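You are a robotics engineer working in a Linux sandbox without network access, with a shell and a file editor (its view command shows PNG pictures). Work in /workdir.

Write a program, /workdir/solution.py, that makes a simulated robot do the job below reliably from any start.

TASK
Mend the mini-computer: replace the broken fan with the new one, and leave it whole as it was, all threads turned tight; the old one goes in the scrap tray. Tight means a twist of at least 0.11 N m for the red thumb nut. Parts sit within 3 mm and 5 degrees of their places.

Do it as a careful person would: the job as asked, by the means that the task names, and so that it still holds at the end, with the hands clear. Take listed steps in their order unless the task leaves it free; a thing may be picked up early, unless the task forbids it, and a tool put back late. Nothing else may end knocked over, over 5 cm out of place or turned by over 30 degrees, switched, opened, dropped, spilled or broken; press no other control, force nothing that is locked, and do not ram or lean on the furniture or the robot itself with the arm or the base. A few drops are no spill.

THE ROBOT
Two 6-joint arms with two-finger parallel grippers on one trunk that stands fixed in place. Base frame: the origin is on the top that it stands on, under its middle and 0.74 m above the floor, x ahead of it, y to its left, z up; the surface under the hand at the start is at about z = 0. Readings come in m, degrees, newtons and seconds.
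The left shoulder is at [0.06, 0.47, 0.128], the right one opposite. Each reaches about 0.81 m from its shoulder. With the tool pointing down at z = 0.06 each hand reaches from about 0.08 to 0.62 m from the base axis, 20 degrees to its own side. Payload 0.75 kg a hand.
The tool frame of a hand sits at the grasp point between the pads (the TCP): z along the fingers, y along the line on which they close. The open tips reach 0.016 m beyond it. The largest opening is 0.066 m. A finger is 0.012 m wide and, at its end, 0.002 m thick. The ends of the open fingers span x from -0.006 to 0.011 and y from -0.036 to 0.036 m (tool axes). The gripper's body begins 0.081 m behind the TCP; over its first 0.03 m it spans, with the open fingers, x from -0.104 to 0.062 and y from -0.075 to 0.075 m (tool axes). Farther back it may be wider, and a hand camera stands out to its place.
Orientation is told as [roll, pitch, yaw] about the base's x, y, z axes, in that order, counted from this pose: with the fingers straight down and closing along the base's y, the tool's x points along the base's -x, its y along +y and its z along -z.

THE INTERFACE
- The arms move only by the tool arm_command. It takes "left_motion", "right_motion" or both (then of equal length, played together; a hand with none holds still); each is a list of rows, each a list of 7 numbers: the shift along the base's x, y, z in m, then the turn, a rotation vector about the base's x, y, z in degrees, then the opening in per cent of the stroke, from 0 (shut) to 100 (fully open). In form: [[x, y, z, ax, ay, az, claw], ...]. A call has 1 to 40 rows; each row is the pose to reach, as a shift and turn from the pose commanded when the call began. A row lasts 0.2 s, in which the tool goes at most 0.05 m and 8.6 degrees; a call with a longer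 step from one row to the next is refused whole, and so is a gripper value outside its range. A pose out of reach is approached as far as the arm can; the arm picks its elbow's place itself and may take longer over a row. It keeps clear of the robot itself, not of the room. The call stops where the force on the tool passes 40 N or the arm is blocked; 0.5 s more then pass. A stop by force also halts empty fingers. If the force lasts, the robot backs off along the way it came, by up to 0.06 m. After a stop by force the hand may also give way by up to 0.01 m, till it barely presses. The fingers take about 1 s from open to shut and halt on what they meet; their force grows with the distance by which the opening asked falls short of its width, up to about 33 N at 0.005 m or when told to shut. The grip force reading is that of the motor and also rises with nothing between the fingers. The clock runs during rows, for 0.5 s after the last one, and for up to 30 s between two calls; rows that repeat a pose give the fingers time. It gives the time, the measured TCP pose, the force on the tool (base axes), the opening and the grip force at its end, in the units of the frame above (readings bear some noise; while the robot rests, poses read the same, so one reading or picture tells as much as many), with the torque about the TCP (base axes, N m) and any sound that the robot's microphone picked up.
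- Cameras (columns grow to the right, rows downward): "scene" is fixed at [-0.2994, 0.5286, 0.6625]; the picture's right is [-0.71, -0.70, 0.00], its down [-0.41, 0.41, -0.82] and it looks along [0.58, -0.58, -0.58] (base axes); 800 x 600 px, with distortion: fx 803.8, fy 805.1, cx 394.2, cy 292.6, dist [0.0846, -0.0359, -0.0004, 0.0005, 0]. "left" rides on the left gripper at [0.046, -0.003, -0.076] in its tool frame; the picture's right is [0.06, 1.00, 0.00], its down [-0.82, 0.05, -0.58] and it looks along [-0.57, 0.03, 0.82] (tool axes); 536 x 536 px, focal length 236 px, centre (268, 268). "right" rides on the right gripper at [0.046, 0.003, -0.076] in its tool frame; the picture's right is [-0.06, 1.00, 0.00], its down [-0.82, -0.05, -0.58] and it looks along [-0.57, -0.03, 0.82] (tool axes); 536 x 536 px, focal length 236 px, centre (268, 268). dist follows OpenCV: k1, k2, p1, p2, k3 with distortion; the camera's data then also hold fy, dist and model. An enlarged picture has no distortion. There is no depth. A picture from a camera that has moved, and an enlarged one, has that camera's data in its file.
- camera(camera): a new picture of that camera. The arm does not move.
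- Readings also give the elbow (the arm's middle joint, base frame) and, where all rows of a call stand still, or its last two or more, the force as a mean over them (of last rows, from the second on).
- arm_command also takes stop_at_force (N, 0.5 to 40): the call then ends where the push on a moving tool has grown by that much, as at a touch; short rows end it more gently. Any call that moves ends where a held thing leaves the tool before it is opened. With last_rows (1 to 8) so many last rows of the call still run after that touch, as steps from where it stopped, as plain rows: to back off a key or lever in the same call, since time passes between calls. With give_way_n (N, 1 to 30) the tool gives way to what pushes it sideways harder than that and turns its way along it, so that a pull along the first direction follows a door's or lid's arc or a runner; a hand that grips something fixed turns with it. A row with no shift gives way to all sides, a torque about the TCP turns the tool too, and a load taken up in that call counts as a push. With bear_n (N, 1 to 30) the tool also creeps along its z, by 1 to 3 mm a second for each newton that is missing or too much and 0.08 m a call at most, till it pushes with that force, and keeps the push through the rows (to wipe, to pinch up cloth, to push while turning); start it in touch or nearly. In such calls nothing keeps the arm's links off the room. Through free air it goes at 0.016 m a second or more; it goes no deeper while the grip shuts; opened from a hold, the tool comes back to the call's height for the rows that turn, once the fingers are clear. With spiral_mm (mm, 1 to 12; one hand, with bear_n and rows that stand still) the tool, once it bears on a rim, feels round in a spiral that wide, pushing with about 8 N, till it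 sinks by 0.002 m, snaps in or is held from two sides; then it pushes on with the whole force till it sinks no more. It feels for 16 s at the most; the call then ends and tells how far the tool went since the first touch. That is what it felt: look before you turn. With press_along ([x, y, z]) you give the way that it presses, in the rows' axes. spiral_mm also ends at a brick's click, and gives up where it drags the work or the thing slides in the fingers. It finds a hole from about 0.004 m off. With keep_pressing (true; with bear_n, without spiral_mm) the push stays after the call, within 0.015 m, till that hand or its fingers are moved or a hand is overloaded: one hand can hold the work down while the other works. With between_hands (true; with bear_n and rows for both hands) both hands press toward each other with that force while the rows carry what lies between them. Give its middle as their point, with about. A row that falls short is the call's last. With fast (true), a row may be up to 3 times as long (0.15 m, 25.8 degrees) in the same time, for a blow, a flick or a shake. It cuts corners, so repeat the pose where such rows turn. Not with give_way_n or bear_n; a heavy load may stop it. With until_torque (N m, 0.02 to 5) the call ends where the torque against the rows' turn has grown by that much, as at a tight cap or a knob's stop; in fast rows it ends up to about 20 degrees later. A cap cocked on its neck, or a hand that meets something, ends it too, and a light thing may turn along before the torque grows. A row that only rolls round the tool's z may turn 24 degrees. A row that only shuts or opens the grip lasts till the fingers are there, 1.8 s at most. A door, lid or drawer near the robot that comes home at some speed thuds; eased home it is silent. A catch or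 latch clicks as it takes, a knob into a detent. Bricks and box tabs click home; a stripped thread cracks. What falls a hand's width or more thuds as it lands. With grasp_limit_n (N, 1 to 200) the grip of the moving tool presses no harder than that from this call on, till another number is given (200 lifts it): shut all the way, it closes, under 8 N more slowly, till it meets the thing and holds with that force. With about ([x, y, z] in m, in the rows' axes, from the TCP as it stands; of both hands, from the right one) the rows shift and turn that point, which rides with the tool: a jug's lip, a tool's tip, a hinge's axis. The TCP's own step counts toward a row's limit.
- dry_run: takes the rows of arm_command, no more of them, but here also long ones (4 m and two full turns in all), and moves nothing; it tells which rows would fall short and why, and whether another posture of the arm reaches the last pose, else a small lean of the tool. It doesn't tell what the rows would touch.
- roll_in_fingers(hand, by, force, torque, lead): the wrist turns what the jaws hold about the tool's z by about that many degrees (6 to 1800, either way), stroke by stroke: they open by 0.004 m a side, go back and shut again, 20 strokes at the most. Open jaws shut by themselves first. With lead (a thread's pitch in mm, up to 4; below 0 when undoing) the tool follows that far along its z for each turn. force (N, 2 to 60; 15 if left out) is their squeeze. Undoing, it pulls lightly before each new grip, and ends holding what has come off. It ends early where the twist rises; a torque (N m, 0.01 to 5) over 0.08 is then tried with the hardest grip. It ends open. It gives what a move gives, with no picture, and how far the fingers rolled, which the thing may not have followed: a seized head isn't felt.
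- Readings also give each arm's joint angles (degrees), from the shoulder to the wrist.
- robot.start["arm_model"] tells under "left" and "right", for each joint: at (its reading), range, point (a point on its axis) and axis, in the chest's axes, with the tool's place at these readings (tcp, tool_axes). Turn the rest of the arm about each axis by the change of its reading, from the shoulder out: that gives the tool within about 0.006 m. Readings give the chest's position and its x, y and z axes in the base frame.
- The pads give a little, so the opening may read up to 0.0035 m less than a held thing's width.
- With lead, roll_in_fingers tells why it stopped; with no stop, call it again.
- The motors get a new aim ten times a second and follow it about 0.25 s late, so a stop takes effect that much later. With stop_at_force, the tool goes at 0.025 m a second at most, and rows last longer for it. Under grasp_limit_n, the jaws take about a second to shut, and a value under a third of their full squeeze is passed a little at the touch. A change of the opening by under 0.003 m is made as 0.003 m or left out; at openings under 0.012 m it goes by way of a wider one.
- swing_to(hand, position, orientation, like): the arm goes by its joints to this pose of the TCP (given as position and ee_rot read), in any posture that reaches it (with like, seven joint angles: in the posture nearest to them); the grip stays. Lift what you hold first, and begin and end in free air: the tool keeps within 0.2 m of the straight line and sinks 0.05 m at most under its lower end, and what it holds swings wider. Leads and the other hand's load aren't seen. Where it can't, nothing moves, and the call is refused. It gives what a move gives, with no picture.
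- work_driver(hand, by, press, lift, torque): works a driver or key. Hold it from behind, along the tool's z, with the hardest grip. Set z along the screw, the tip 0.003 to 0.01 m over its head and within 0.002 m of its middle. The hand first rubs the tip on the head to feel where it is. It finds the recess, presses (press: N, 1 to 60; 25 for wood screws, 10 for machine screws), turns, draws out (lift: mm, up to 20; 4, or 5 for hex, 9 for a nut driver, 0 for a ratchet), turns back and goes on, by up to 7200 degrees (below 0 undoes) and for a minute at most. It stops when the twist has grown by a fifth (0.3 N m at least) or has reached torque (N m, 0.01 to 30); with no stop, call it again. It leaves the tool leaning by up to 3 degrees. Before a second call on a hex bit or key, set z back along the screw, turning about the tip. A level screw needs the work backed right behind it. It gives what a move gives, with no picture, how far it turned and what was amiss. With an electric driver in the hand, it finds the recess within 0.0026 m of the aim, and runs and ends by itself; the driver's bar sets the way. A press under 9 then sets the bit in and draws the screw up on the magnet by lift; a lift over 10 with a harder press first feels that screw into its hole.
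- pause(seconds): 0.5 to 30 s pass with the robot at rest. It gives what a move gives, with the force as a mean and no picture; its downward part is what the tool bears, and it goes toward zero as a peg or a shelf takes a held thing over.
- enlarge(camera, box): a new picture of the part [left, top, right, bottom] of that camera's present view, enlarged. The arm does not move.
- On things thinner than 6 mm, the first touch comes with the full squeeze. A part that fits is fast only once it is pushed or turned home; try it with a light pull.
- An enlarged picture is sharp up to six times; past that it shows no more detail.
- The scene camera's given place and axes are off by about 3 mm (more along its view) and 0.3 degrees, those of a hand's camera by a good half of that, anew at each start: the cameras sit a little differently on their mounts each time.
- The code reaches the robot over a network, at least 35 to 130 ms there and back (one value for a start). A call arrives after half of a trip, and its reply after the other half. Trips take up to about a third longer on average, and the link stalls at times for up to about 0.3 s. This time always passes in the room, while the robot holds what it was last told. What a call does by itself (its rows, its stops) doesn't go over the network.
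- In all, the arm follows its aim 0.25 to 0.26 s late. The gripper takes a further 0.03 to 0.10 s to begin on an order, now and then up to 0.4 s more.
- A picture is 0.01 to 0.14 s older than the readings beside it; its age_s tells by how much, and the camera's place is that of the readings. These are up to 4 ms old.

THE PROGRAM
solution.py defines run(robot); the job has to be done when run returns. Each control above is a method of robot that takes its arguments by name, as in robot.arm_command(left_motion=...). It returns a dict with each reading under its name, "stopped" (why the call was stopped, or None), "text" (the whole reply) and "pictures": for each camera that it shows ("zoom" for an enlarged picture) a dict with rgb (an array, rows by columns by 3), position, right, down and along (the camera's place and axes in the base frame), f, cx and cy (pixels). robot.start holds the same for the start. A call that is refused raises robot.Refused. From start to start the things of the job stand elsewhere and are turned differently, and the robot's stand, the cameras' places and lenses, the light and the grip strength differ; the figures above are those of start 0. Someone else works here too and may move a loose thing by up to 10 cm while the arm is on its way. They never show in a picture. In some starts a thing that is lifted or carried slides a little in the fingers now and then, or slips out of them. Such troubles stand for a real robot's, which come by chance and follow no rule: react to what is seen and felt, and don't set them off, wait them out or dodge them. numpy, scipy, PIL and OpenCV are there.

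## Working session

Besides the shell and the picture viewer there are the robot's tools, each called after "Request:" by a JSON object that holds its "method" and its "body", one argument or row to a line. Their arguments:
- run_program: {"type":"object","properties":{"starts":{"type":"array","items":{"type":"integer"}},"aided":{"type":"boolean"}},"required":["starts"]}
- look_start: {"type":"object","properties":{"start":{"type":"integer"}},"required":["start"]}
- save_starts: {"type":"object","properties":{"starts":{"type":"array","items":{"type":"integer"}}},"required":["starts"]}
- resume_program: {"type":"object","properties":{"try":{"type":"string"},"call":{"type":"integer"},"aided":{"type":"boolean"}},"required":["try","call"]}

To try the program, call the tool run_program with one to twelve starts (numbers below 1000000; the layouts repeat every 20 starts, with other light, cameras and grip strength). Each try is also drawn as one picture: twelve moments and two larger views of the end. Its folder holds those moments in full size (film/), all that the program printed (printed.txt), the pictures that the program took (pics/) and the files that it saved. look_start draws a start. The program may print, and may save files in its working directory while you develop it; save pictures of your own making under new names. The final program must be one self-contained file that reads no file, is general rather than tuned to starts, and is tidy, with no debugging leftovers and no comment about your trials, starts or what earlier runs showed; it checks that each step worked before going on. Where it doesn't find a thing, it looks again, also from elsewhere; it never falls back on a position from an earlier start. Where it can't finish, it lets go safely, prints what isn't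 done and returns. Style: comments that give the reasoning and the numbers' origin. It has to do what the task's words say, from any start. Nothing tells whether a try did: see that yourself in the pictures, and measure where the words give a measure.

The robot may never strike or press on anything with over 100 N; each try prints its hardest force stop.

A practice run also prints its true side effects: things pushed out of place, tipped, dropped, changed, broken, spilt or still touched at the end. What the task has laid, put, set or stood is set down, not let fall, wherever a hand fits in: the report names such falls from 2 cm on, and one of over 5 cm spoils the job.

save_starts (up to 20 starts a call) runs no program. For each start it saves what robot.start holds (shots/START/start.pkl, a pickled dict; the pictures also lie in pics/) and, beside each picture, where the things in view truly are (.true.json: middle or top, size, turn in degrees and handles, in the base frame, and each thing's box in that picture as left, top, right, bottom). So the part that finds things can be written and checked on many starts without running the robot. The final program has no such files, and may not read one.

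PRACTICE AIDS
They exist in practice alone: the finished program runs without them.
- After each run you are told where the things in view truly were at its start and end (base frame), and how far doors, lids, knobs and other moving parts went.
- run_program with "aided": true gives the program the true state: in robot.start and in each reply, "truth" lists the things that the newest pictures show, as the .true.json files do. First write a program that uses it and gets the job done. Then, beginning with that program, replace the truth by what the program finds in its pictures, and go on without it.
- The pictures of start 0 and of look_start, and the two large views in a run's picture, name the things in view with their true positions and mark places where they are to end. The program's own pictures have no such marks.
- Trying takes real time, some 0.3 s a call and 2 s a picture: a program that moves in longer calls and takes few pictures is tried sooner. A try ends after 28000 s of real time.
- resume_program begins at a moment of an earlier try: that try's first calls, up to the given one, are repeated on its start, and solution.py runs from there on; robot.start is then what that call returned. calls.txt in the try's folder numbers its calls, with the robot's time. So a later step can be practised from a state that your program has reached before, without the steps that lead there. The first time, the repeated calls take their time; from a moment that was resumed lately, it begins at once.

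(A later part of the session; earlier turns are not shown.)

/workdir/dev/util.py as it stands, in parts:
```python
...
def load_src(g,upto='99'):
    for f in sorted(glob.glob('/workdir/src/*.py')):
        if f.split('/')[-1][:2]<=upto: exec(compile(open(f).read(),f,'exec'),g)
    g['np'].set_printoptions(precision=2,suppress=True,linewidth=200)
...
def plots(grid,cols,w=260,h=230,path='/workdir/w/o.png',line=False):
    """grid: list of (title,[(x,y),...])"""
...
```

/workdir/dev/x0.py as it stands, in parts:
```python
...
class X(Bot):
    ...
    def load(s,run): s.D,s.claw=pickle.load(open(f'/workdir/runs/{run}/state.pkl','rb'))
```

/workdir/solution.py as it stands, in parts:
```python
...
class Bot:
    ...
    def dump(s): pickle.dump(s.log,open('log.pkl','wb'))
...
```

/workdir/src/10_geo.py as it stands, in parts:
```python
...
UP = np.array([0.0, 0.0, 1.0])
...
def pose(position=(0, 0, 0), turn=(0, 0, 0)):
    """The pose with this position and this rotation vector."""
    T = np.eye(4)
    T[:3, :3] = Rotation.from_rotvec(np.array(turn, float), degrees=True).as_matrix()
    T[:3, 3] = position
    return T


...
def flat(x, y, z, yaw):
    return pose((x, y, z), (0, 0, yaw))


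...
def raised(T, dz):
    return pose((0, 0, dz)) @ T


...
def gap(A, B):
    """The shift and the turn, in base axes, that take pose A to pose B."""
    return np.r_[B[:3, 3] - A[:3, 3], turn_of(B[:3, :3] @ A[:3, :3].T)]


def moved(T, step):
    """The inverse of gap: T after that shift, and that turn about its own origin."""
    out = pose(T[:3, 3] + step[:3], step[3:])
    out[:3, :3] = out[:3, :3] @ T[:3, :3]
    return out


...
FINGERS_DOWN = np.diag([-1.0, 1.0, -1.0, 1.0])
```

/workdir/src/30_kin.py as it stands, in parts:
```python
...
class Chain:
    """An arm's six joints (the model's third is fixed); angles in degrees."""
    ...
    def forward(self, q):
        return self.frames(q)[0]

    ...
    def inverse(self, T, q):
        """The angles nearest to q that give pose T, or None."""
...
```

View /workdir/w/o.png

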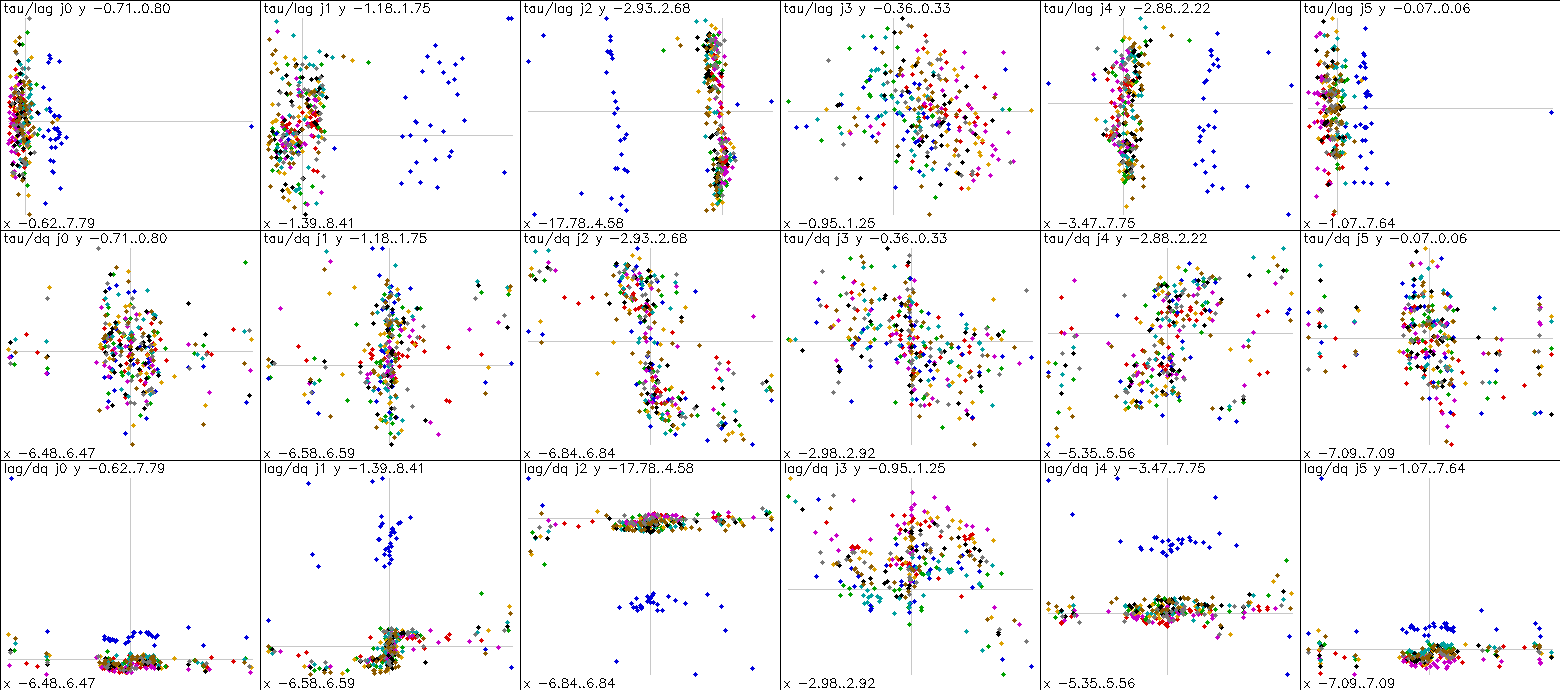

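```bash
cd /workdir; cat > w/fr2.py <<'EOF'
import sys;sys.path.insert(0,'dev')
from util import *
load_src(globals(),'30')
G=[]
for s,h in ((1,'left'),(4,'right'),(13,'left'),(11,'left')):
    mv,st=pickle.load(open(f'runs/004_start{s}/mv.pkl','rb'))
    m=[e for e in mv if e[0]==h]
    qc=np.array([e[1] for e in m]);q=np.array([e[2] for e in m]);dq=np.diff(q,axis=0);dc=np.diff(qc,axis=0)
    for j in range(6): G.append((f'{s}{h[0]} j{j}',[(np.arcsinh(dq[:,j]*5),(qc-q)[1:,j])]))
    if s==1:
        for i in range(len(dq)): print(i,dc[i],dq[i],(qc-q)[i+1])
plots(G,6,h=200)
EOF
python w/fr2.py; grep -n "arm_command" runs/004_start1/calls.txt | head -8
```

```text
0 [ 24.49  14.76  -2.54   0.02 -12.23  24.49] [ 24.68  13.97  -2.47   0.02 -11.55  24.71] [-0.08  0.28 -0.38  0.17 -0.52  0.1 ]
1 [  0.     2.76   8.77   0.   -11.53  -0.01] [  0.07   2.46   8.22  -0.1  -11.48   0.24] [-0.16  0.58  0.17  0.27 -0.57 -0.15]
2 [  0.01   0.01  -0.01  -0.05   0.01 -59.97] [ -0.2    0.06   0.31   0.31  -0.37 -60.1 ] [ 0.05  0.53 -0.15 -0.09 -0.19 -0.02]
3 [ -0.01  -0.02   0.02   0.07  -0.05 119.97] [  0.28   0.63  -0.1   -0.77   0.49 120.25] [-0.24 -0.12 -0.03  0.75 -0.73 -0.3 ]
4 [ -0.     2.69   4.14  -0.02  -6.79 -60.  ] [  0.11   2.13   4.06  -0.1   -7.35 -59.27] [-0.36  0.44  0.05  0.83 -0.17 -1.03]
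5 [ 6.01 -9.79  3.46  0.    6.32  6.01] [ 6.   -9.03  3.46  0.07  6.    5.71] [-0.35 -0.32  0.05  0.76  0.15 -0.72]
6 [-13.88   0.49  -6.5   -0.01   6.02 -13.87] [-13.94  -0.25  -5.45   0.16   5.79 -14.25] [-0.29  0.42 -1.    0.59  0.38 -0.35]
7 [ 0.2  0.2 -0.2  0.2  0.2  0.2] [ 0.17  0.02 -0.39  0.09  0.33  0.15] [-0.27  0.6  -0.8   0.7   0.25 -0.29]
8 [ 0.2  0.2 -0.2  0.2  0.2  0.2] [ 0.12  0.38 -0.43  0.34  0.43  0.13] [-0.19  0.42 -0.58  0.56  0.02 -0.22]
9 [ 0.2  0.2 -0.2  0.2  0.2  0.2] [ 0.12 -0.06 -0.01  0.    0.08  0.02] [-0.1   0.68 -0.76  0.76  0.14 -0.04]
10 [ 0.2  0.2 -0.2  0.2  0.2  0.2] [ 0.03  0.36 -0.25  0.39  0.14  0.33] [ 0.07  0.52 -0.72  0.57  0.2  -0.17]
11 [ 0.2  0.2 -0.2  0.2  0.2  0.2] [ 0.32  0.1  -0.18  0.04 -0.06  0.31] [-0.05  0.62 -0.73  0.73  0.46 -0.28]
12 [ 0.2  0.2 -0.2  0.2  0.2  0.2] [-0.    0.3  -0.15  0.33  0.01  0.02] [ 0.15  0.51 -0.78  0.6   0.65 -0.1 ]
13 [ 0.2  0.2 -0.2  0.2  0.2  0.2] [ 0.66  0.46 -0.43 -0.03  0.68  0.66] [-0.3   0.25 -0.56  0.83  0.17 -0.56]
14 [ 0.2  0.2 -0.2  0.2  0.2  0.2] [-0.05  0.1  -0.24  0.42  0.24 -0.14] [-0.06  0.35 -0.52  0.61  0.13 -0.22]
15 [ 0.2  0.2 -0.2  0.2  0.2  0.2] [ 0.37  0.1  -0.19  0.01  0.08  0.37] [-0.22  0.45 -0.53  0.8   0.25 -0.39]
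16 [ 0.2  0.2 -0.2  0.2  0.2  0.2] [ 0.22  0.15 -0.14  0.39  0.23  0.13] [-0.24  0.5  -0.59  0.61  0.22 -0.32]
17 [ 0.2  0.2 -0.2  0.2  0.2  0.2] [ 0.01  0.31 -0.31  0.39  0.24 -0.07] [-0.05  0.39 -0.48  0.42  0.18 -0.05]
18 [ 0.2  0.2 -0.2  0.2  0.2  0.2] [ 0.48  0.22 -0.21 -0.05  0.25  0.49] [-0.33  0.37 -0.47  0.67  0.13 -0.34]
19 [-0.2 -0.2  0.2 -0.2 -0.2 -0.2] [-0.02 -0.01 -0.   -0.    0.02 -0.02] [-0.52  0.18 -0.27  0.47 -0.09 -0.53]
20 [-0.2 -0.2  0.2 -0.2 -0.2 -0.2] [-0.37 -0.02 -0.06 -0.02  0.09 -0.36] [-0.35  0.   -0.01  0.29 -0.38 -0.36]
21 [-0.2 -0.2  0.2 -0.2 -0.2 -0.2] [-0.07  0.02  0.03 -0.39 -0.28 -0.08] [-0.48 -0.22  0.16  0.48 -0.29 -0.48]
22 [-0.2 -0.2  0.2 -0.2 -0.2 -0.2] [-0.21 -0.01  0.02 -0.01  0.   -0.21] [-0.47 -0.4   0.35  0.29 -0.5  -0.47]
23 [-0.2 -0.2  0.2 -0.2 -0.2 -0.2] [-0.12  0.01  0.22 -0.37 -0.25 -0.04] [-0.56 -0.61  0.33  0.46 -0.45 -0.63]
24 [-0.2 -0.2  0.2 -0.2 -0.2 -0.2] [-0.35 -0.03  0.05 -0.01 -0.02 -0.25] [-0.4  -0.79  0.48  0.27 -0.63 -0.58]
25 [-0.2 -0.2  0.2 -0.2 -0.2 -0.2] [-0.09 -0.46  0.61 -0.4  -0.61 -0.09] [-0.52 -0.52  0.07  0.48 -0.22 -0.69]
26 [-0.2 -0.2  0.2 -0.2 -0.2 -0.2] [-0.27 -0.05  0.07 -0.06 -0.1  -0.36] [-0.45 -0.67  0.2   0.34 -0.32 -0.53]
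27 [-0.2 -0.2  0.2 -0.2 -0.2 -0.2] [-0.32 -0.24  0.12 -0.34 -0.05 -0.33] [-0.33 -0.64  0.28  0.48 -0.47 -0.39]
28 [-0.2 -0.2  0.2 -0.2 -0.2 -0.2] [-0.12 -0.21  0.2  -0.05 -0.07 -0.11] [-0.41 -0.63  0.28  0.33 -0.6  -0.49]
29 [-0.2 -0.2  0.2 -0.2 -0.2 -0.2] [-0.03 -0.08  0.14 -0.33 -0.22 -0.05] [-0.57 -0.75  0.34  0.47 -0.57 -0.63]
30 [-0.2 -0.2  0.2 -0.2 -0.2 -0.2] [-0.41 -0.22  0.09  0.03 -0.   -0.42] [-0.37 -0.72  0.46  0.24 -0.77 -0.42]
31 [  7.87   3.44 -13.29   0.     9.84   7.87] [  7.43   2.41 -12.21  -0.04   8.72   7.3 ] [ 0.08  0.31 -0.62  0.28  0.35  0.15]
32 [-24.49 -14.34   5.93  -0.02   8.42 -24.49] [-24.25 -13.56   4.99   0.14   8.54 -24.18] [-0.17 -0.48  0.32  0.12  0.24 -0.16]
1:1 1.0 s arm_command
2:2 3.9 s arm_command
4:4 5.3 s arm_command
5:5 6.3 s arm_command
7:7 8.5 s arm_command
9:9 12.2 s arm_command
11:11 14.4 s arm_command
13:13 15.4 s arm_command
```

View /workdir/w/o.png

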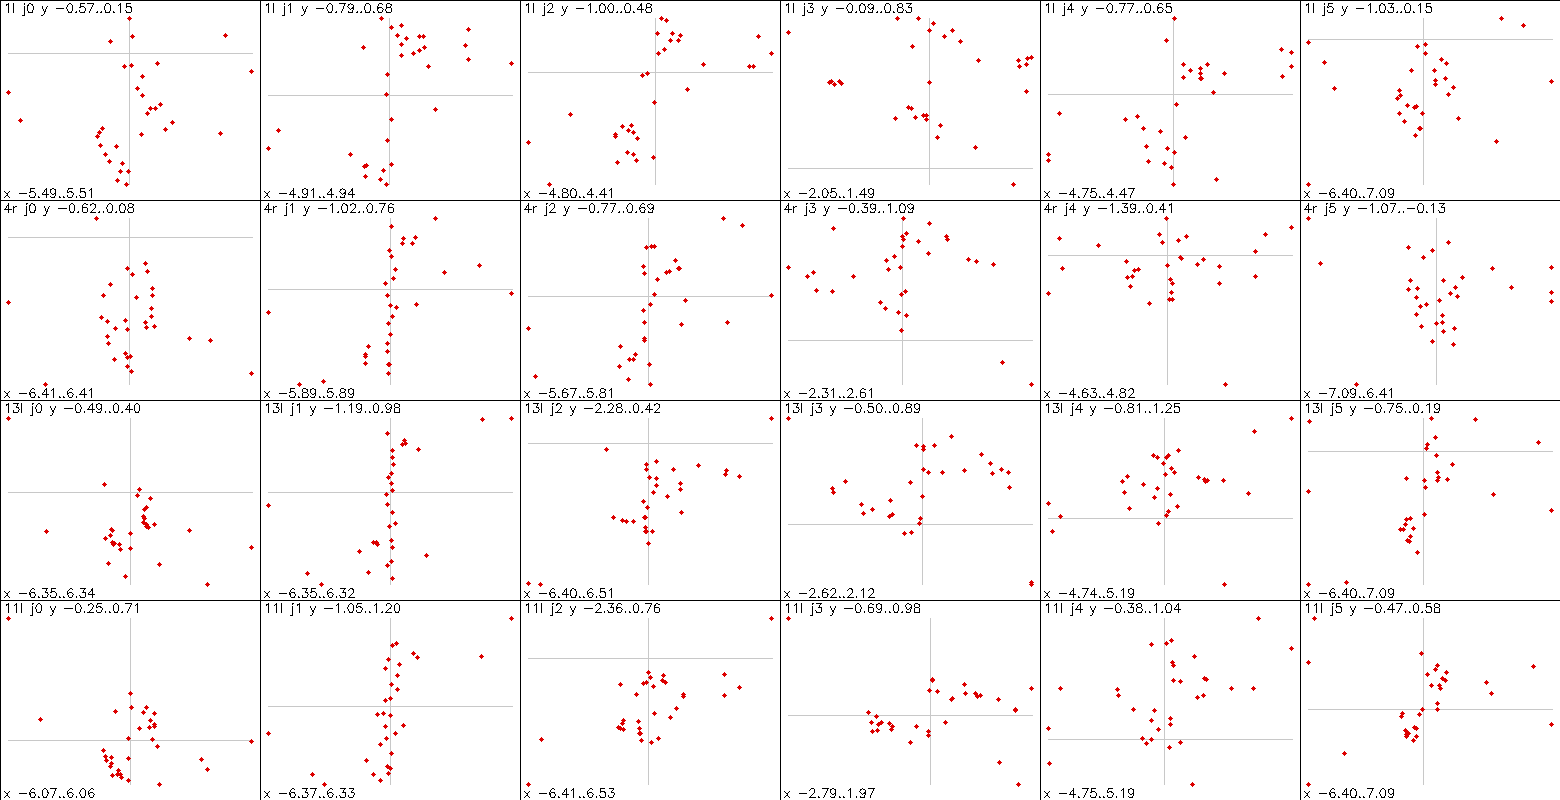

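```bash
cd /workdir; cat src/10_geo.py src/30_kin.py > solution.py; cat >> solution.py <<'EOF'
import pickle
def read(r,h): 
    T=pose(r[h+'_position']);T[:3,:3]=Rotation.from_euler('xyz',r[h+'_ee_rot'],degrees=True).as_matrix();return T@FINGERS_DOWN
def run(robot):
    h='left';ch=Chain(robot.start['arm_model'][h],np.array(robot.start['chest position']))
    S=dict(C=read(robot.start,h),q=ch.at.copy());log=[]
    def send(tag,Ts,**k):
        r=robot.arm_command(left_motion=[[*map(float,gap(S['C'],T)),100] for T in Ts],**k);S['C']=Ts[-1];S['q']=ch.inverse(S['C'],S['q'])
        log.append((tag,S['C'],S['q'],read(r,h),np.array(r[h+'_joint angles'])[ch.used],r[h+'_ft_force'],r[h+'_torque'],r['time_s']))
    def line(tag,G,step=.03,hold=0):
        g=gap(S['C'],G);n=int(max(1,np.ceil(norm(g[:3])/step),np.ceil(norm(g[3:])/8)))
        send(tag,[moved(S['C'],g*i/n) for i in range(1,n+1)]+[G]*hold)
    P=flat(.3,.12,.14,0)@FINGERS_DOWN
    line('go',P)
    for i in range(5): line('zero',P)
    rad=np.r_[P[:2,3]-[.06,.47],0];rad/=norm(rad);tan=np.cross(UP,rad)
    for name,d in(('tan',tan*.0005),('rad',rad*.0007),('z',-UP*.0015)):
        for s in(1,-1):
            for i in range(14): line(name,pose(s*d)@S['C'])
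    for j in(0,3,4):
        for s in(1,-1):
            for i in range(12): send('j%d'%j,[ch.forward(S['q']+np.eye(6)[j]*.1*s)])
    for k in range(5):
        line('up',raised(P,.03))
        for z in(.01,.005,0): line('down',raised(P,z),step=.01)
    for k in range(5):
        line('up',raised(P,.03))
        for z in(.01,.005,0): line('slow',raised(P,z),step=.002,hold=1)
    rng=np.random.default_rng(0);qP=ch.inverse(P,S['q'])
    for k in range(8):
        line('away',pose(rng.normal(size=3)*.015)@P)
        a=np.array([.4,1.3,1.0,.6,.7,.5])
        send('dither',[ch.forward(qP+a*(-1)**i*(1-i/8)) for i in range(9)])
    pickle.dump((log,robot.start['arm_model']),open('mv.pkl','wb'))
EOF
```

```text
(no output)
```

Request:
{"method": "run_program", "body": {
  "starts": [0,1],
  "aided": true
}}

```text
start 0: the program ran to its end; ended at 211 s after 218 calls; force stops 0; side effects: none; picture: runs/012_start0/film.png
truly, at the start (base frame, m): mini-computer middle [0.187, 0.07, 0.027], turned -62.0 degrees; air duct middle [0.187, 0.07, 0.041], turned -62.0 degrees; computer lid middle [0.187, 0.07, 0.051], turned -62.0 degrees; new fan middle [0.384, 0.017, 0.006], turned 65.0 degrees; red thumb nut middle [0.109, 0.094, 0.052], turned -62.0 degrees; red thumb nut middle [0.265, 0.045, 0.052], turned -62.0 degrees; broken fan middle [0.187, 0.07, 0.03], turned -62.0 degrees; scrap tray top [0.27, -0.114, 0.004], turned 88.0 degrees; hard drive middle [0.355, -0.234, 0.058], turned -90.0 degrees; scrap tray middle [0.27, -0.114, 0.013], turned 88.0 degrees; hard drive middle [0.355, -0.278, 0.058], turned -90.0 degrees; server fan middle [0.455, -0.253, 0.048], turned -90.0 degrees; hard drive middle [0.355, -0.322, 0.058], turned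 -90.0 degrees; controller card middle [0.261, -0.3, 0.037], turned -90.0 degrees; repair leaflet middle [0.59, 0.056, 0.133], turned -92.0 degrees; drive holder middle [0.367, -0.3, 0.012], turned -90.0 degrees
truly, at the end (base frame, m): mini-computer middle [0.187, 0.07, 0.027], turned -62.0 degrees; air duct middle [0.187, 0.07, 0.041], turned -62.0 degrees; computer lid middle [0.187, 0.07, 0.051], turned -62.0 degrees; new fan middle [0.384, 0.017, 0.006], turned 65.0 degrees; red thumb nut middle [0.109, 0.094, 0.052], turned -62.0 degrees; red thumb nut middle [0.265, 0.045, 0.052], turned -62.0 degrees; broken fan middle [0.187, 0.07, 0.03], turned -62.0 degrees; scrap tray top [0.27, -0.114, 0.004], turned 88.0 degrees; hard drive middle [0.355, -0.234, 0.058], turned -90.0 degrees; scrap tray middle [0.27, -0.114, 0.013], turned 88.0 degrees; hard drive middle [0.355, -0.278, 0.058], turned -90.0 degrees; server fan middle [0.455, -0.253, 0.048], turned -90.0 degrees; repair leaflet middle [0.59, 0.056, 0.133], turned -92.0 degrees; hard drive middle [0.355, -0.322, 0.058], turned -90.0 degrees; controller card middle [0.261, -0.3, 0.037], turned -90.0 degrees; drive holder middle [0.367, -0.3, 0.012], turned -90.0 degrees

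start 1: the program ran to its end; ended at 198 s after 218 calls; force stops 0; side effects: none; picture: runs/012_start1/film.png
truly, at the start (base frame, m): mini-computer middle [0.319, 0.28, 0.027], turned -56.0 degrees; air duct middle [0.319, 0.28, 0.041], turned -56.0 degrees; computer lid middle [0.319, 0.28, 0.051], turned -56.0 degrees; new fan middle [0.293, 0.008, 0.006], turned -80.0 degrees; red thumb nut middle [0.238, 0.296, 0.052], turned -56.0 degrees; red thumb nut middle [0.399, 0.265, 0.052], turned -56.0 degrees; broken fan middle [0.319, 0.28, 0.03], turned -56.0 degrees; scrap tray top [0.413, 0.046, 0.004], turned -47.0 degrees; hard drive middle [0.355, -0.134, 0.058], turned -90.0 degrees; hard drive middle [0.355, -0.178, 0.058], turned -90.0 degrees; scrap tray middle [0.413, 0.046, 0.013], turned -47.0 degrees; controller card middle [0.261, -0.2, 0.037], turned -90.0 degrees; hard drive middle [0.355, -0.222, 0.058], turned -90.0 degrees; server fan middle [0.455, -0.153, 0.048], turned -90.0 degrees; drive holder middle [0.368, -0.2, 0.012], turned -90.0 degrees; hard drive middle [0.355, -0.266, 0.058], turned -90.0 degrees
truly, at the end (base frame, m): mini-computer middle [0.319, 0.28, 0.027], turned -56.0 degrees; air duct middle [0.319, 0.28, 0.041], turned -56.0 degrees; computer lid middle [0.319, 0.28, 0.051], turned -56.0 degrees; new fan middle [0.293, 0.008, 0.006], turned -80.0 degrees; red thumb nut middle [0.238, 0.296, 0.052], turned -56.0 degrees; broken fan middle [0.319, 0.28, 0.03], turned -56.0 degrees; scrap tray top [0.413, 0.046, 0.004], turned -47.0 degrees; scrap tray middle [0.413, 0.046, 0.013], turned -47.0 degrees; hard drive middle [0.355, -0.134, 0.058], turned -90.0 degrees; hard drive middle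 [0.355, -0.178, 0.058], turned -90.0 degrees; controller card middle [0.261, -0.2, 0.037], turned -90.0 degrees; hard drive middle [0.355, -0.222, 0.058], turned -90.0 degrees; server fan middle [0.455, -0.153, 0.048], turned -90.0 degrees; drive holder middle [0.368, -0.2, 0.012], turned -90.0 degrees; hard drive middle [0.355, -0.266, 0.058], turned -90.0 degrees; dust screen middle [0.455, -0.247, 0.056], turned -90.0 degrees
```

```bash
cd /workdir; cat > w/fr3.py <<'EOF'
import sys;sys.path.insert(0,'dev')
from util import *
load_src(globals(),'30')
G=[]
for s in(0,1):
    log,am=pickle.load(open(f'runs/012_start{s}/mv.pkl','rb'))
    P=log[0][1];rad=np.r_[P[:2,3]-[.06,.47],0];rad/=norm(rad);tan=np.cross(UP,rad);B=np.array([rad,tan,UP])
    loc=lambda T:np.r_[B@gap(P,T)[:3]*1e3,B@gap(P,T)[3:]]
    for tag,k in(('tan',1),('rad',0),('z',2)):
        L=[e for e in log if e[0]==tag];c=np.array([loc(e[1]) for e in L]);r=np.array([loc(e[3]) for e in L])
        G.append((tag,[(c[:,k],r[:,i]-r[0,i]) for i in range(3)]))
    for j in(0,3,4):
        L=[e for e in log if e[0]=='j%d'%j];c=np.array([e[2] for e in L]);r=np.array([e[4] for e in L])
        G.append(('j%d'%j,[(c[:,j]-c[0,j],r[:,i]-r[0,i]) for i in range(6)]))
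    for e in log:
        if e[0] in('zero','down','slow','dither') and s==0 or e[0]=='dither': print(e[0],loc(e[3])-loc(e[1]),e[4]-e[2])
plots(G,6,line=True,h=260)
EOF
python w/fr3.py
```

```text
zero [-0.01 -1.08  4.7   0.08 -0.06  0.1 ] [ 0.15 -0.25 -0.45 -0.14  0.67  0.31]
zero [-0.1  -1.03  4.5   0.08 -0.06  0.1 ] [ 0.15 -0.25 -0.45 -0.14  0.67  0.31]
zero [-0.15 -1.11  4.3   0.08 -0.06  0.1 ] [ 0.15 -0.25 -0.45 -0.14  0.57  0.31]
zero [-0.15 -1.11  3.7   0.08 -0.06  0.1 ] [ 0.25 -0.25 -0.45 -0.14  0.57  0.31]
zero [-0.12 -0.89  2.    0.17 -0.11  0.2 ] [ 0.25 -0.25 -0.05 -0.14  0.17  0.41]
down [-1.04  0.96 -1.6   0.09  0.3  -0.2 ] [-0.15  0.03  0.24 -0.04 -0.01 -0.29]
down [-1.07  1.1   0.2   0.06  0.08 -0.2 ] [-0.15 -0.15  0.13 -0.04  0.08 -0.29]
down [-2.1   0.83 -0.3   0.06  0.08 -0.2 ] [-0.15 -0.35  0.55 -0.04 -0.13 -0.29]
down [-1.35  1.04 -2.5   0.09  0.3  -0.2 ] [-0.15  0.03  0.44 -0.04 -0.21 -0.29]
down [-1.07  1.1  -0.    0.06  0.08 -0.1 ] [-0.15 -0.15  0.33 -0.04 -0.02 -0.19]
down [-1.85  0.66  0.4  -0.    0.   -0.1 ] [-0.05 -0.35  0.45 -0.04 -0.13 -0.19]
down [-1.43  0.74 -1.7   0.01  0.36 -0.1 ] [-0.05 -0.07  0.34 -0.04 -0.01 -0.19]
down [-1.65  0.77 -0.4   0.03  0.22 -0.1 ] [-0.05 -0.25  0.33 -0.04 -0.02 -0.19]
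down [-1.88  0.8   1.1   0.08 -0.06 -0.1 ] [-0.05 -0.45  0.35 -0.04 -0.03 -0.19]
down [-1.71  0.69 -2.2   0.09  0.3  -0.1 ] [-0.05 -0.07  0.54 -0.04 -0.21 -0.19]
down [-2.98  0.95 -2.3   0.01  0.36 -0.1 ] [-0.05 -0.25  0.83 -0.04 -0.22 -0.19]
down [-1.74  0.83  0.9   0.03 -0.14 -0.1 ] [-0.05 -0.45  0.45 -0.04 -0.13 -0.19]
down [-1.35  0.68 -0.7   0.03  0.22 -0.1 ] [-0.05 -0.07  0.24 -0.04  0.09 -0.19]
down [-1.29  0.77  1.3  -0.    0.   -0.1 ] [-0.05 -0.25  0.13 -0.04  0.18 -0.19]
down [-1.63  0.27  1.5   0.03 -0.14 -0.1 ] [-0.05 -0.45  0.35 -0.04 -0.03 -0.09]
slow [-1.22  0.35 -0.5   0.03  0.22 -0.1 ] [-0.05 -0.17  0.34 -0.04 -0.01 -0.09]
slow [-1.96  0.5   0.2  -0.    0.   -0.1 ] [-0.05 -0.35  0.53 -0.04 -0.12 -0.09]
slow [-3.1   0.43 -0.1  -0.    0.   -0.1 ] [-0.05 -0.55  0.85 -0.04 -0.23 -0.09]
slow [-1.91  0.22 -1.3  -0.03  0.14 -0.1 ] [-0.05 -0.17  0.54 -0.04 -0.21 -0.09]
slow [-2.08  0.33  0.6   0.06  0.08 -0.1 ] [-0.05 -0.35  0.43 -0.04 -0.02 -0.09]
slow [-1.85  0.3   2.5  -0.03 -0.22 -0.1 ] [-0.05 -0.55  0.35 -0.04 -0.03 -0.09]
slow [-2.13  0.61 -0.7   0.03  0.22 -0.2 ] [-0.05 -0.27  0.54 -0.04 -0.01 -0.29]
slow [-1.55  0.57  1.    0.03 -0.14 -0.2 ] [-0.05 -0.45  0.43 -0.04 -0.12 -0.29]
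slow [-1.52  0.44  2.   -0.01 -0.36 -0.2 ] [-0.05 -0.65  0.45 -0.04 -0.23 -0.29]
slow [-1.3   0.41 -0.   -0.    0.   -0.2 ] [-0.05 -0.27  0.34 -0.04 -0.11 -0.19]
slow [-1.68  0.55  1.1   0.03 -0.14 -0.2 ] [-0.05 -0.45  0.43 -0.04 -0.12 -0.19]
slow [-1.96  0.5   2.5   0.05 -0.28 -0.2 ] [-0.05 -0.65  0.45 -0.04 -0.03 -0.19]
slow [-0.74  0.51  1.1   0.03 -0.14 -0.2 ] [-0.05 -0.27  0.24 -0.04 -0.01 -0.19]
slow [-2.44  0.34  0.6  -0.    0.   -0.2 ] [-0.05 -0.45  0.53 -0.04 -0.12 -0.19]
slow [-1.58  0.35  2.7  -0.01 -0.36 -0.2 ] [-0.05 -0.65  0.45 -0.04 -0.13 -0.19]
dither [-1.97 -0.22 -2.    0.11  0.16 -0.1 ] [ 0.05 -0.15  0.65 -0.04 -0.33  0.01]
dither [-2.34 -0.58 -4.2   0.06  0.44  0.1 ] [ 0.05  0.05  0.75 -0.04 -0.33  0.21]
dither [-2.   -0.45 -4.4   0.    0.36  0.1 ] [ 0.05  0.05  0.85 -0.04 -0.53  0.11]
dither [-3.34  1.32 -4.    0.17  0.25  0.1 ] [-0.05 -0.25  1.15 -0.14 -0.63  0.01]
dither [-2.35  0.28 -1.7   0.09  0.3  -0.  ] [-0.05 -0.25  0.65 -0.04 -0.13  0.01]
dither [-2.62 -1.35 -5.3  -0.02  0.5   0.1 ] [ 0.15  0.05  0.95  0.06 -0.53  0.31]
dither [-4.26 -1.08 -2.3   0.23  0.33 -0.1 ] [ 0.25 -0.45  1.15 -0.24 -0.33  0.31]
dither [-2.64 -0.13 -3.6  -0.02  0.5  -0.1 ] [ 0.05 -0.05  0.75  0.06 -0.23 -0.09]
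dither [-12.27   1.38  -4.7    0.65   1.13  -0.  ] [ 0.15 -1.33  2.77 -0.64 -0.27  0.2 ]
dither [-11.84   2.54  -4.1    0.87   1.1    0.  ] [ 0.05 -1.33  2.67 -0.84 -0.27  0.3 ]
dither [-13.     2.61  -5.2    0.69   1.35  -0.2 ] [-0.05 -1.33  2.97 -0.74 -0.27  0.  ]
dither [-13.69   2.84  -4.6    0.63   1.27  -0.1 ] [-0.15 -1.53  3.07 -0.64 -0.27 -0.1 ]
dither [-12.76   2.44  -1.     0.7    0.85   0.  ] [ 0.05 -1.83  2.77 -0.74 -0.07  0.2 ]
dither [-11.97   2.87  -2.9    0.62   0.91   0.  ] [-0.05 -1.53  2.77 -0.64 -0.27  0.1 ]
dither [-13.58   3.37  -1.7    0.71   0.85  -0.1 ] [-0.15 -1.83  2.97 -0.74 -0.27 -0.1 ]
dither [-11.89   2.82  -4.5    0.65   1.13  -0.2 ] [-0.05 -1.23  2.67 -0.64 -0.27 -0.2 ]
```

View /workdir/w/o.png

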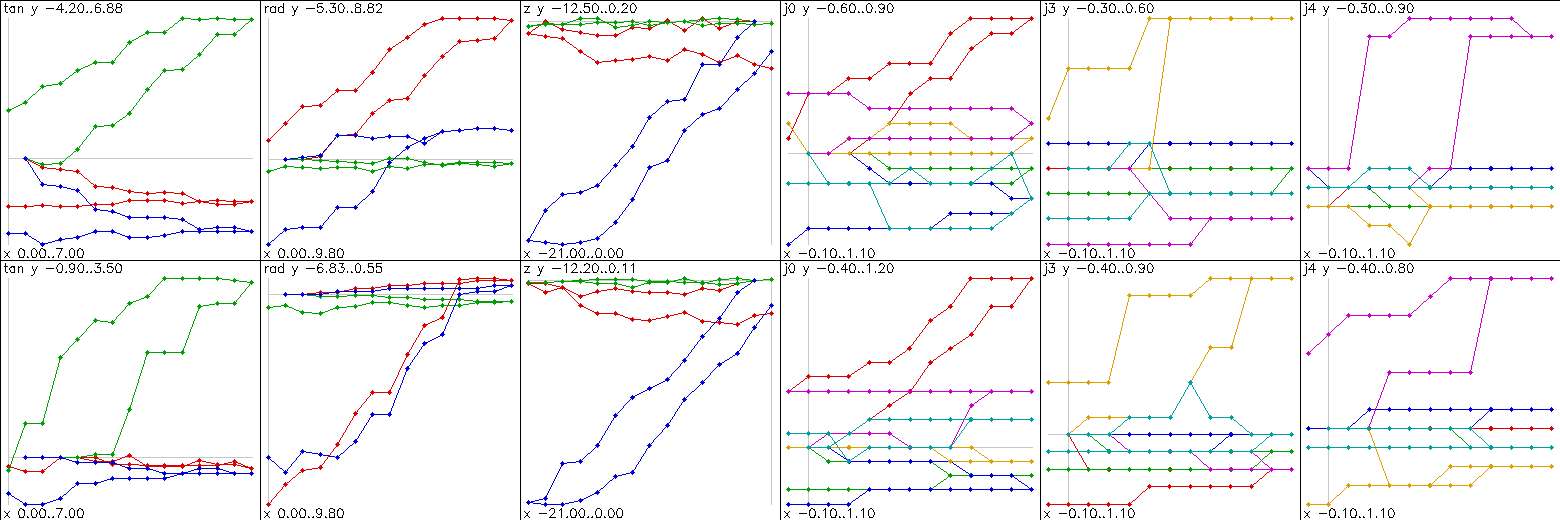

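```bash
cd /workdir; cat > w/fr4.py <<'EOF'
import sys;sys.path.insert(0,'dev')
from util import *
load_src(globals(),'30')
for s in(1,0):
    log,am=pickle.load(open(f'runs/012_start{s}/mv.pkl','rb'))
    st=pickle.load(open(f'shots/{s}/start.pkl','rb'));print(st['left_position'],st['left_ee_rot'],st['left_joint angles'],am['left']['at'],am['left']['tcp'])
    for i in list(range(0,8))+list(range(8,len(log),14)):
        e=log[i];print(i,e[0],gap(e[1],e[3])*[1e3,1e3,1e3,1,1,1],e[4]-e[2],e[5],e[7])
EOF
python w/fr4.py | head -48; cat runs/012_start1/calls.txt | head -3; ls runs/012_start1
```

```text
[0.3126, 0.486, 0.2406] [0.1, 0.6, 0.1] [-3.5, -19.6, 0.0, 107.7, -0.2, 92.5, -3.5] [-3.47, -19.62, 0.0, 107.73, -0.18, 92.48, -3.47] [0.3127, 0.4859, 0.1128]
0 go [ 0.3  5.5 -1.1  0.7  0.1 -0.1] [-0.25 -0.33  0.67 -0.34  0.33 -0.3 ] [-3.6, 5.2, -0.2] 3.4
1 zero [ 0.8  5.5 -1.   0.8 -0.1 -0.1] [-0.25 -0.33  0.57 -0.54  0.33 -0.2 ] [-3.4, 4.7, -1.1] 4.2
2 zero [ 0.9  5.5 -0.9  0.8 -0.1 -0.1] [-0.25 -0.33  0.57 -0.54  0.33 -0.2 ] [-2.4, 4.8, -1.2] 4.9
3 zero [ 0.9  5.4 -0.9  0.8 -0.1 -0.1] [-0.25 -0.33  0.57 -0.54  0.33 -0.2 ] [-2.6, 3.9, -1.4] 5.7
4 zero [ 0.9  5.4 -0.9  0.8 -0.1 -0.1] [-0.25 -0.33  0.57 -0.54  0.33 -0.2 ] [-2.8, 4.2, -0.3] 6.5
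5 zero [ 1.   5.3 -0.8  0.8 -0.1 -0.1] [-0.25 -0.23  0.47 -0.54  0.33 -0.2 ] [-2.3, 4.1, -1.8] 7.2
6 tan [ 0.59  4.92 -0.8   0.8  -0.1  -0.1 ] [-0.18 -0.23  0.47 -0.54  0.33 -0.13] [-2.3, 3.0, -1.3] 8.0
7 tan [ 0.18  4.63 -0.8   0.8  -0.1  -0.1 ] [-0.11 -0.23  0.47 -0.54  0.33 -0.06] [-1.6, 2.2, -0.6] 8.8
8 tan [-0.24  4.35 -0.8   0.8  -0.1  -0.1 ] [-0.05 -0.23  0.47 -0.54  0.33  0.  ] [0.4, 0.2, 0.7] 9.5
22 tan [-0.74  4.19 -1.1   0.9  -0.1  -0.1 ] [-0.01 -0.23  0.48 -0.64  0.43  0.04] [0.0, 0.7, -0.5] 20.1
36 rad [-0.49  6.83 -1.5   0.9  -0.1  -0.1 ] [-0.15 -0.62  1.15 -0.64  0.15 -0.2 ] [-2.5, 1.4, -1.1] 30.8
50 rad [-3.65 10.95 -1.5   0.9  -0.1  -0.1 ] [-0.15 -1.58  2.6  -0.64 -0.34 -0.1 ] [1.7, -2.7, 0.8] 41.3
64 z [-4.5  11.7  -5.2   1.5   0.4  -0.11] [-0.15 -1.02  2.47 -0.64  0.02 -0.1 ] [3.7, -5.0, 1.3] 51.9
78 z [-5.  12.3 -3.1  1.  -0.  -0.1] [-0.15 -1.69  3.13 -0.64 -0.57  0.  ] [-1.2, 1.2, -1.3] 62.4
92 j0 [-4.16 13.35 -8.4   1.6   0.39  0.19] [-0.25 -1.13  3.17 -0.64 -0.47  0.1 ] [0.9, 0.0, -3.0] 73.0
106 j0 [-6.7  11.8  -5.7   1.6   0.28 -0.3 ] [ 0.15 -1.33  2.97 -0.64 -0.17  0.  ] [0.2, -1.5, -0.3] 83.6
120 j3 [-5.33 11.94 -4.32  1.59 -0.16 -0.06] [ 0.15 -1.42  2.87 -1.04 -0.27  0.4 ] [0.2, -0.8, -0.6] 94.5
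134 j3 [-5.05 11.57 -3.41  1.17  0.06 -0.17] [-0.05 -1.52  2.77 -0.64 -0.27  0.  ] [0.6, -0.8, -0.2] 105.1
148 j4 [-4.72 10.53 -2.95  0.89 -0.12 -0.21] [-0.05 -1.62  2.87 -0.54 -0.57 -0.1 ] [1.3, -3.3, 0.5] 115.7
162 up [ -4.7   11.7  -10.3    2.     0.5   -0.11] [-0.05 -0.74  2.97 -0.74 -0.35 -0.1 ] [0.4, -0.8, -3.7] 126.4
176 down [-3.9 10.9  1.8  1.  -0.2 -0.1] [-0.05 -1.73  2.06 -0.74  0.34 -0.1 ] [0.6, -3.2, 1.4] 137.7
190 up [-4.6 11.7 -6.7  1.5  0.2 -0.1] [-0.05 -1.34  3.07 -0.74 -0.45 -0.  ] [-0.6, 1.6, -2.2] 154.9
204 away [-5.97 13.74 -1.02  0.8  -0.3   0.  ] [-0.08 -2.44  3.7  -0.74 -0.78  0.07] [-3.1, 4.5, -1.7] 176.7
[0.2942, 0.1965, 0.2905] [0.6, 0.5, -0.1] [49.4, 2.0, 0.0, 75.6, 0.0, 103.2, 49.2] [49.44, 1.96, 0.0, 75.65, 0.01, 103.21, 49.25] [0.2941, 0.1965, 0.1625]
0 go [-1.  -0.5  5.2  0.  -0.1  0.1] [ 0.15 -0.35 -0.55 -0.04  0.77  0.31] [-0.2, -0.2, 1.9] 1.8
1 zero [-0.9 -0.6  4.7  0.  -0.1  0.1] [ 0.15 -0.25 -0.45 -0.14  0.67  0.31] [-0.1, -0.2, 2.1] 2.6
2 zero [-0.9 -0.5  4.5  0.  -0.1  0.1] [ 0.15 -0.25 -0.45 -0.14  0.67  0.31] [1.8, 0.5, 2.4] 3.5
3 zero [-1.  -0.5  4.3  0.  -0.1  0.1] [ 0.15 -0.25 -0.45 -0.14  0.57  0.31] [-0.3, 0.3, 2.6] 4.3
4 zero [-1.  -0.5  3.7  0.  -0.1  0.1] [ 0.25 -0.25 -0.45 -0.14  0.57  0.31] [0.7, 0.2, 2.1] 5.1
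5 zero [-0.8 -0.4  2.   0.  -0.2  0.2] [ 0.25 -0.25 -0.05 -0.14  0.17  0.41] [1.6, -1.1, 1.6] 5.9
6 tan [-1.31 -0.58  1.7   0.   -0.2   0.2 ] [ 0.32 -0.25 -0.05 -0.14  0.17  0.47] [1.6, -1.2, 1.7] 6.8
7 tan [-2.22 -0.67  0.4   0.1  -0.2   0.1 ] [ 0.39 -0.25  0.25 -0.14 -0.03  0.54] [2.1, -1.4, 1.9] 7.6
8 tan [-2.64 -0.85  0.3   0.1  -0.2   0.1 ] [ 0.46 -0.25  0.25 -0.14 -0.13  0.61] [2.1, -2.8, 1.4] 8.4
22 tan [-1.04  2.19 -1.9   0.3  -0.1   0.1 ] [-0.   -0.26  0.76 -0.24 -0.34  0.15] [1.6, -2.0, 0.2] 19.9
36 rad [-1.89  4.33 -1.8   0.3  -0.1   0.2 ] [-0.05 -0.65  1.32 -0.24 -0.51  0.21] [-2.1, 3.3, -1.0] 31.4
50 rad [-0.25  1.75 -0.2   0.   -0.3   0.1 ] [ 0.05 -0.41  0.67 -0.24 -0.4   0.21] [1.1, -0.4, 0.8] 43.0
64 z [-0.8  1.8 -5.7  0.8  0.3  0.1] [ 0.05  0.36  0.54 -0.24 -0.14  0.21] [3.4, -5.7, 0.3] 54.4
78 z [-1.5  2.9 -3.7  0.4  0.   0.1] [ 0.15 -0.21  1.1  -0.24 -0.53  0.31] [-0.8, 1.5, -1.2] 66.0
92 j0 [-0.46  4.45 -8.7   1.    0.4   0.2 ] [-0.15  0.35  1.25 -0.24 -0.43  0.11] [0.8, -0.8, -2.6] 77.8
106 j0 [-2.    2.1  -5.2   0.61  0.39 -0.3 ] [ 0.05  0.15  0.74 -0.04 -0.23 -0.19] [-0.9, -0.1, -2.3] 89.3
120 j3 [-1.63  1.14 -4.02  0.39  0.14 -0.25] [ 0.15  0.05  0.74 -0.14 -0.33  0.01] [0.2, -1.1, -0.5] 100.7
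134 j3 [-2.15  0.87 -3.41  0.17  0.26 -0.17] [ 0.15 -0.05  0.74  0.06 -0.43 -0.09] [0.9, -3.0, 0.7] 112.2
148 j4 [-1.52  0.93 -3.05  0.09 -0.02 -0.21] [ 0.15 -0.15  0.84 -0.04 -0.64 -0.09] [1.0, -1.5, -1.0] 123.7
162 up [ -1.3    2.2  -11.8    1.1    0.7   -0.21] [-0.05  0.63  1.35 -0.04 -0.72 -0.2 ] [1.1, -0.9, -3.2] 135.5
176 down [-0.9  3.  -2.3  0.3  0.2 -0.1] [-0.05 -0.25  0.83 -0.04 -0.22 -0.19] [2.6, -3.0, 1.8] 147.8
190 up [ -1.6    3.1  -10.8    1.     0.7   -0.21] [-0.05  0.33  1.55 -0.04 -0.72 -0.3 ] [0.2, -1.0, -3.0] 165.9
204 away [-0.47  4.74 -0.62 -0.2  -0.2  -0.  ] [-0.28 -0.97  1.48 -0.04 -0.85 -0.23] [-3.1, 3.7, -1.4] 188.6
1 3.4 s arm_command
2 4.2 s arm_command
3 4.9 s arm_command
calls.txt
film
film.png
mv.pkl
pics
printed.txt
solution.py
```

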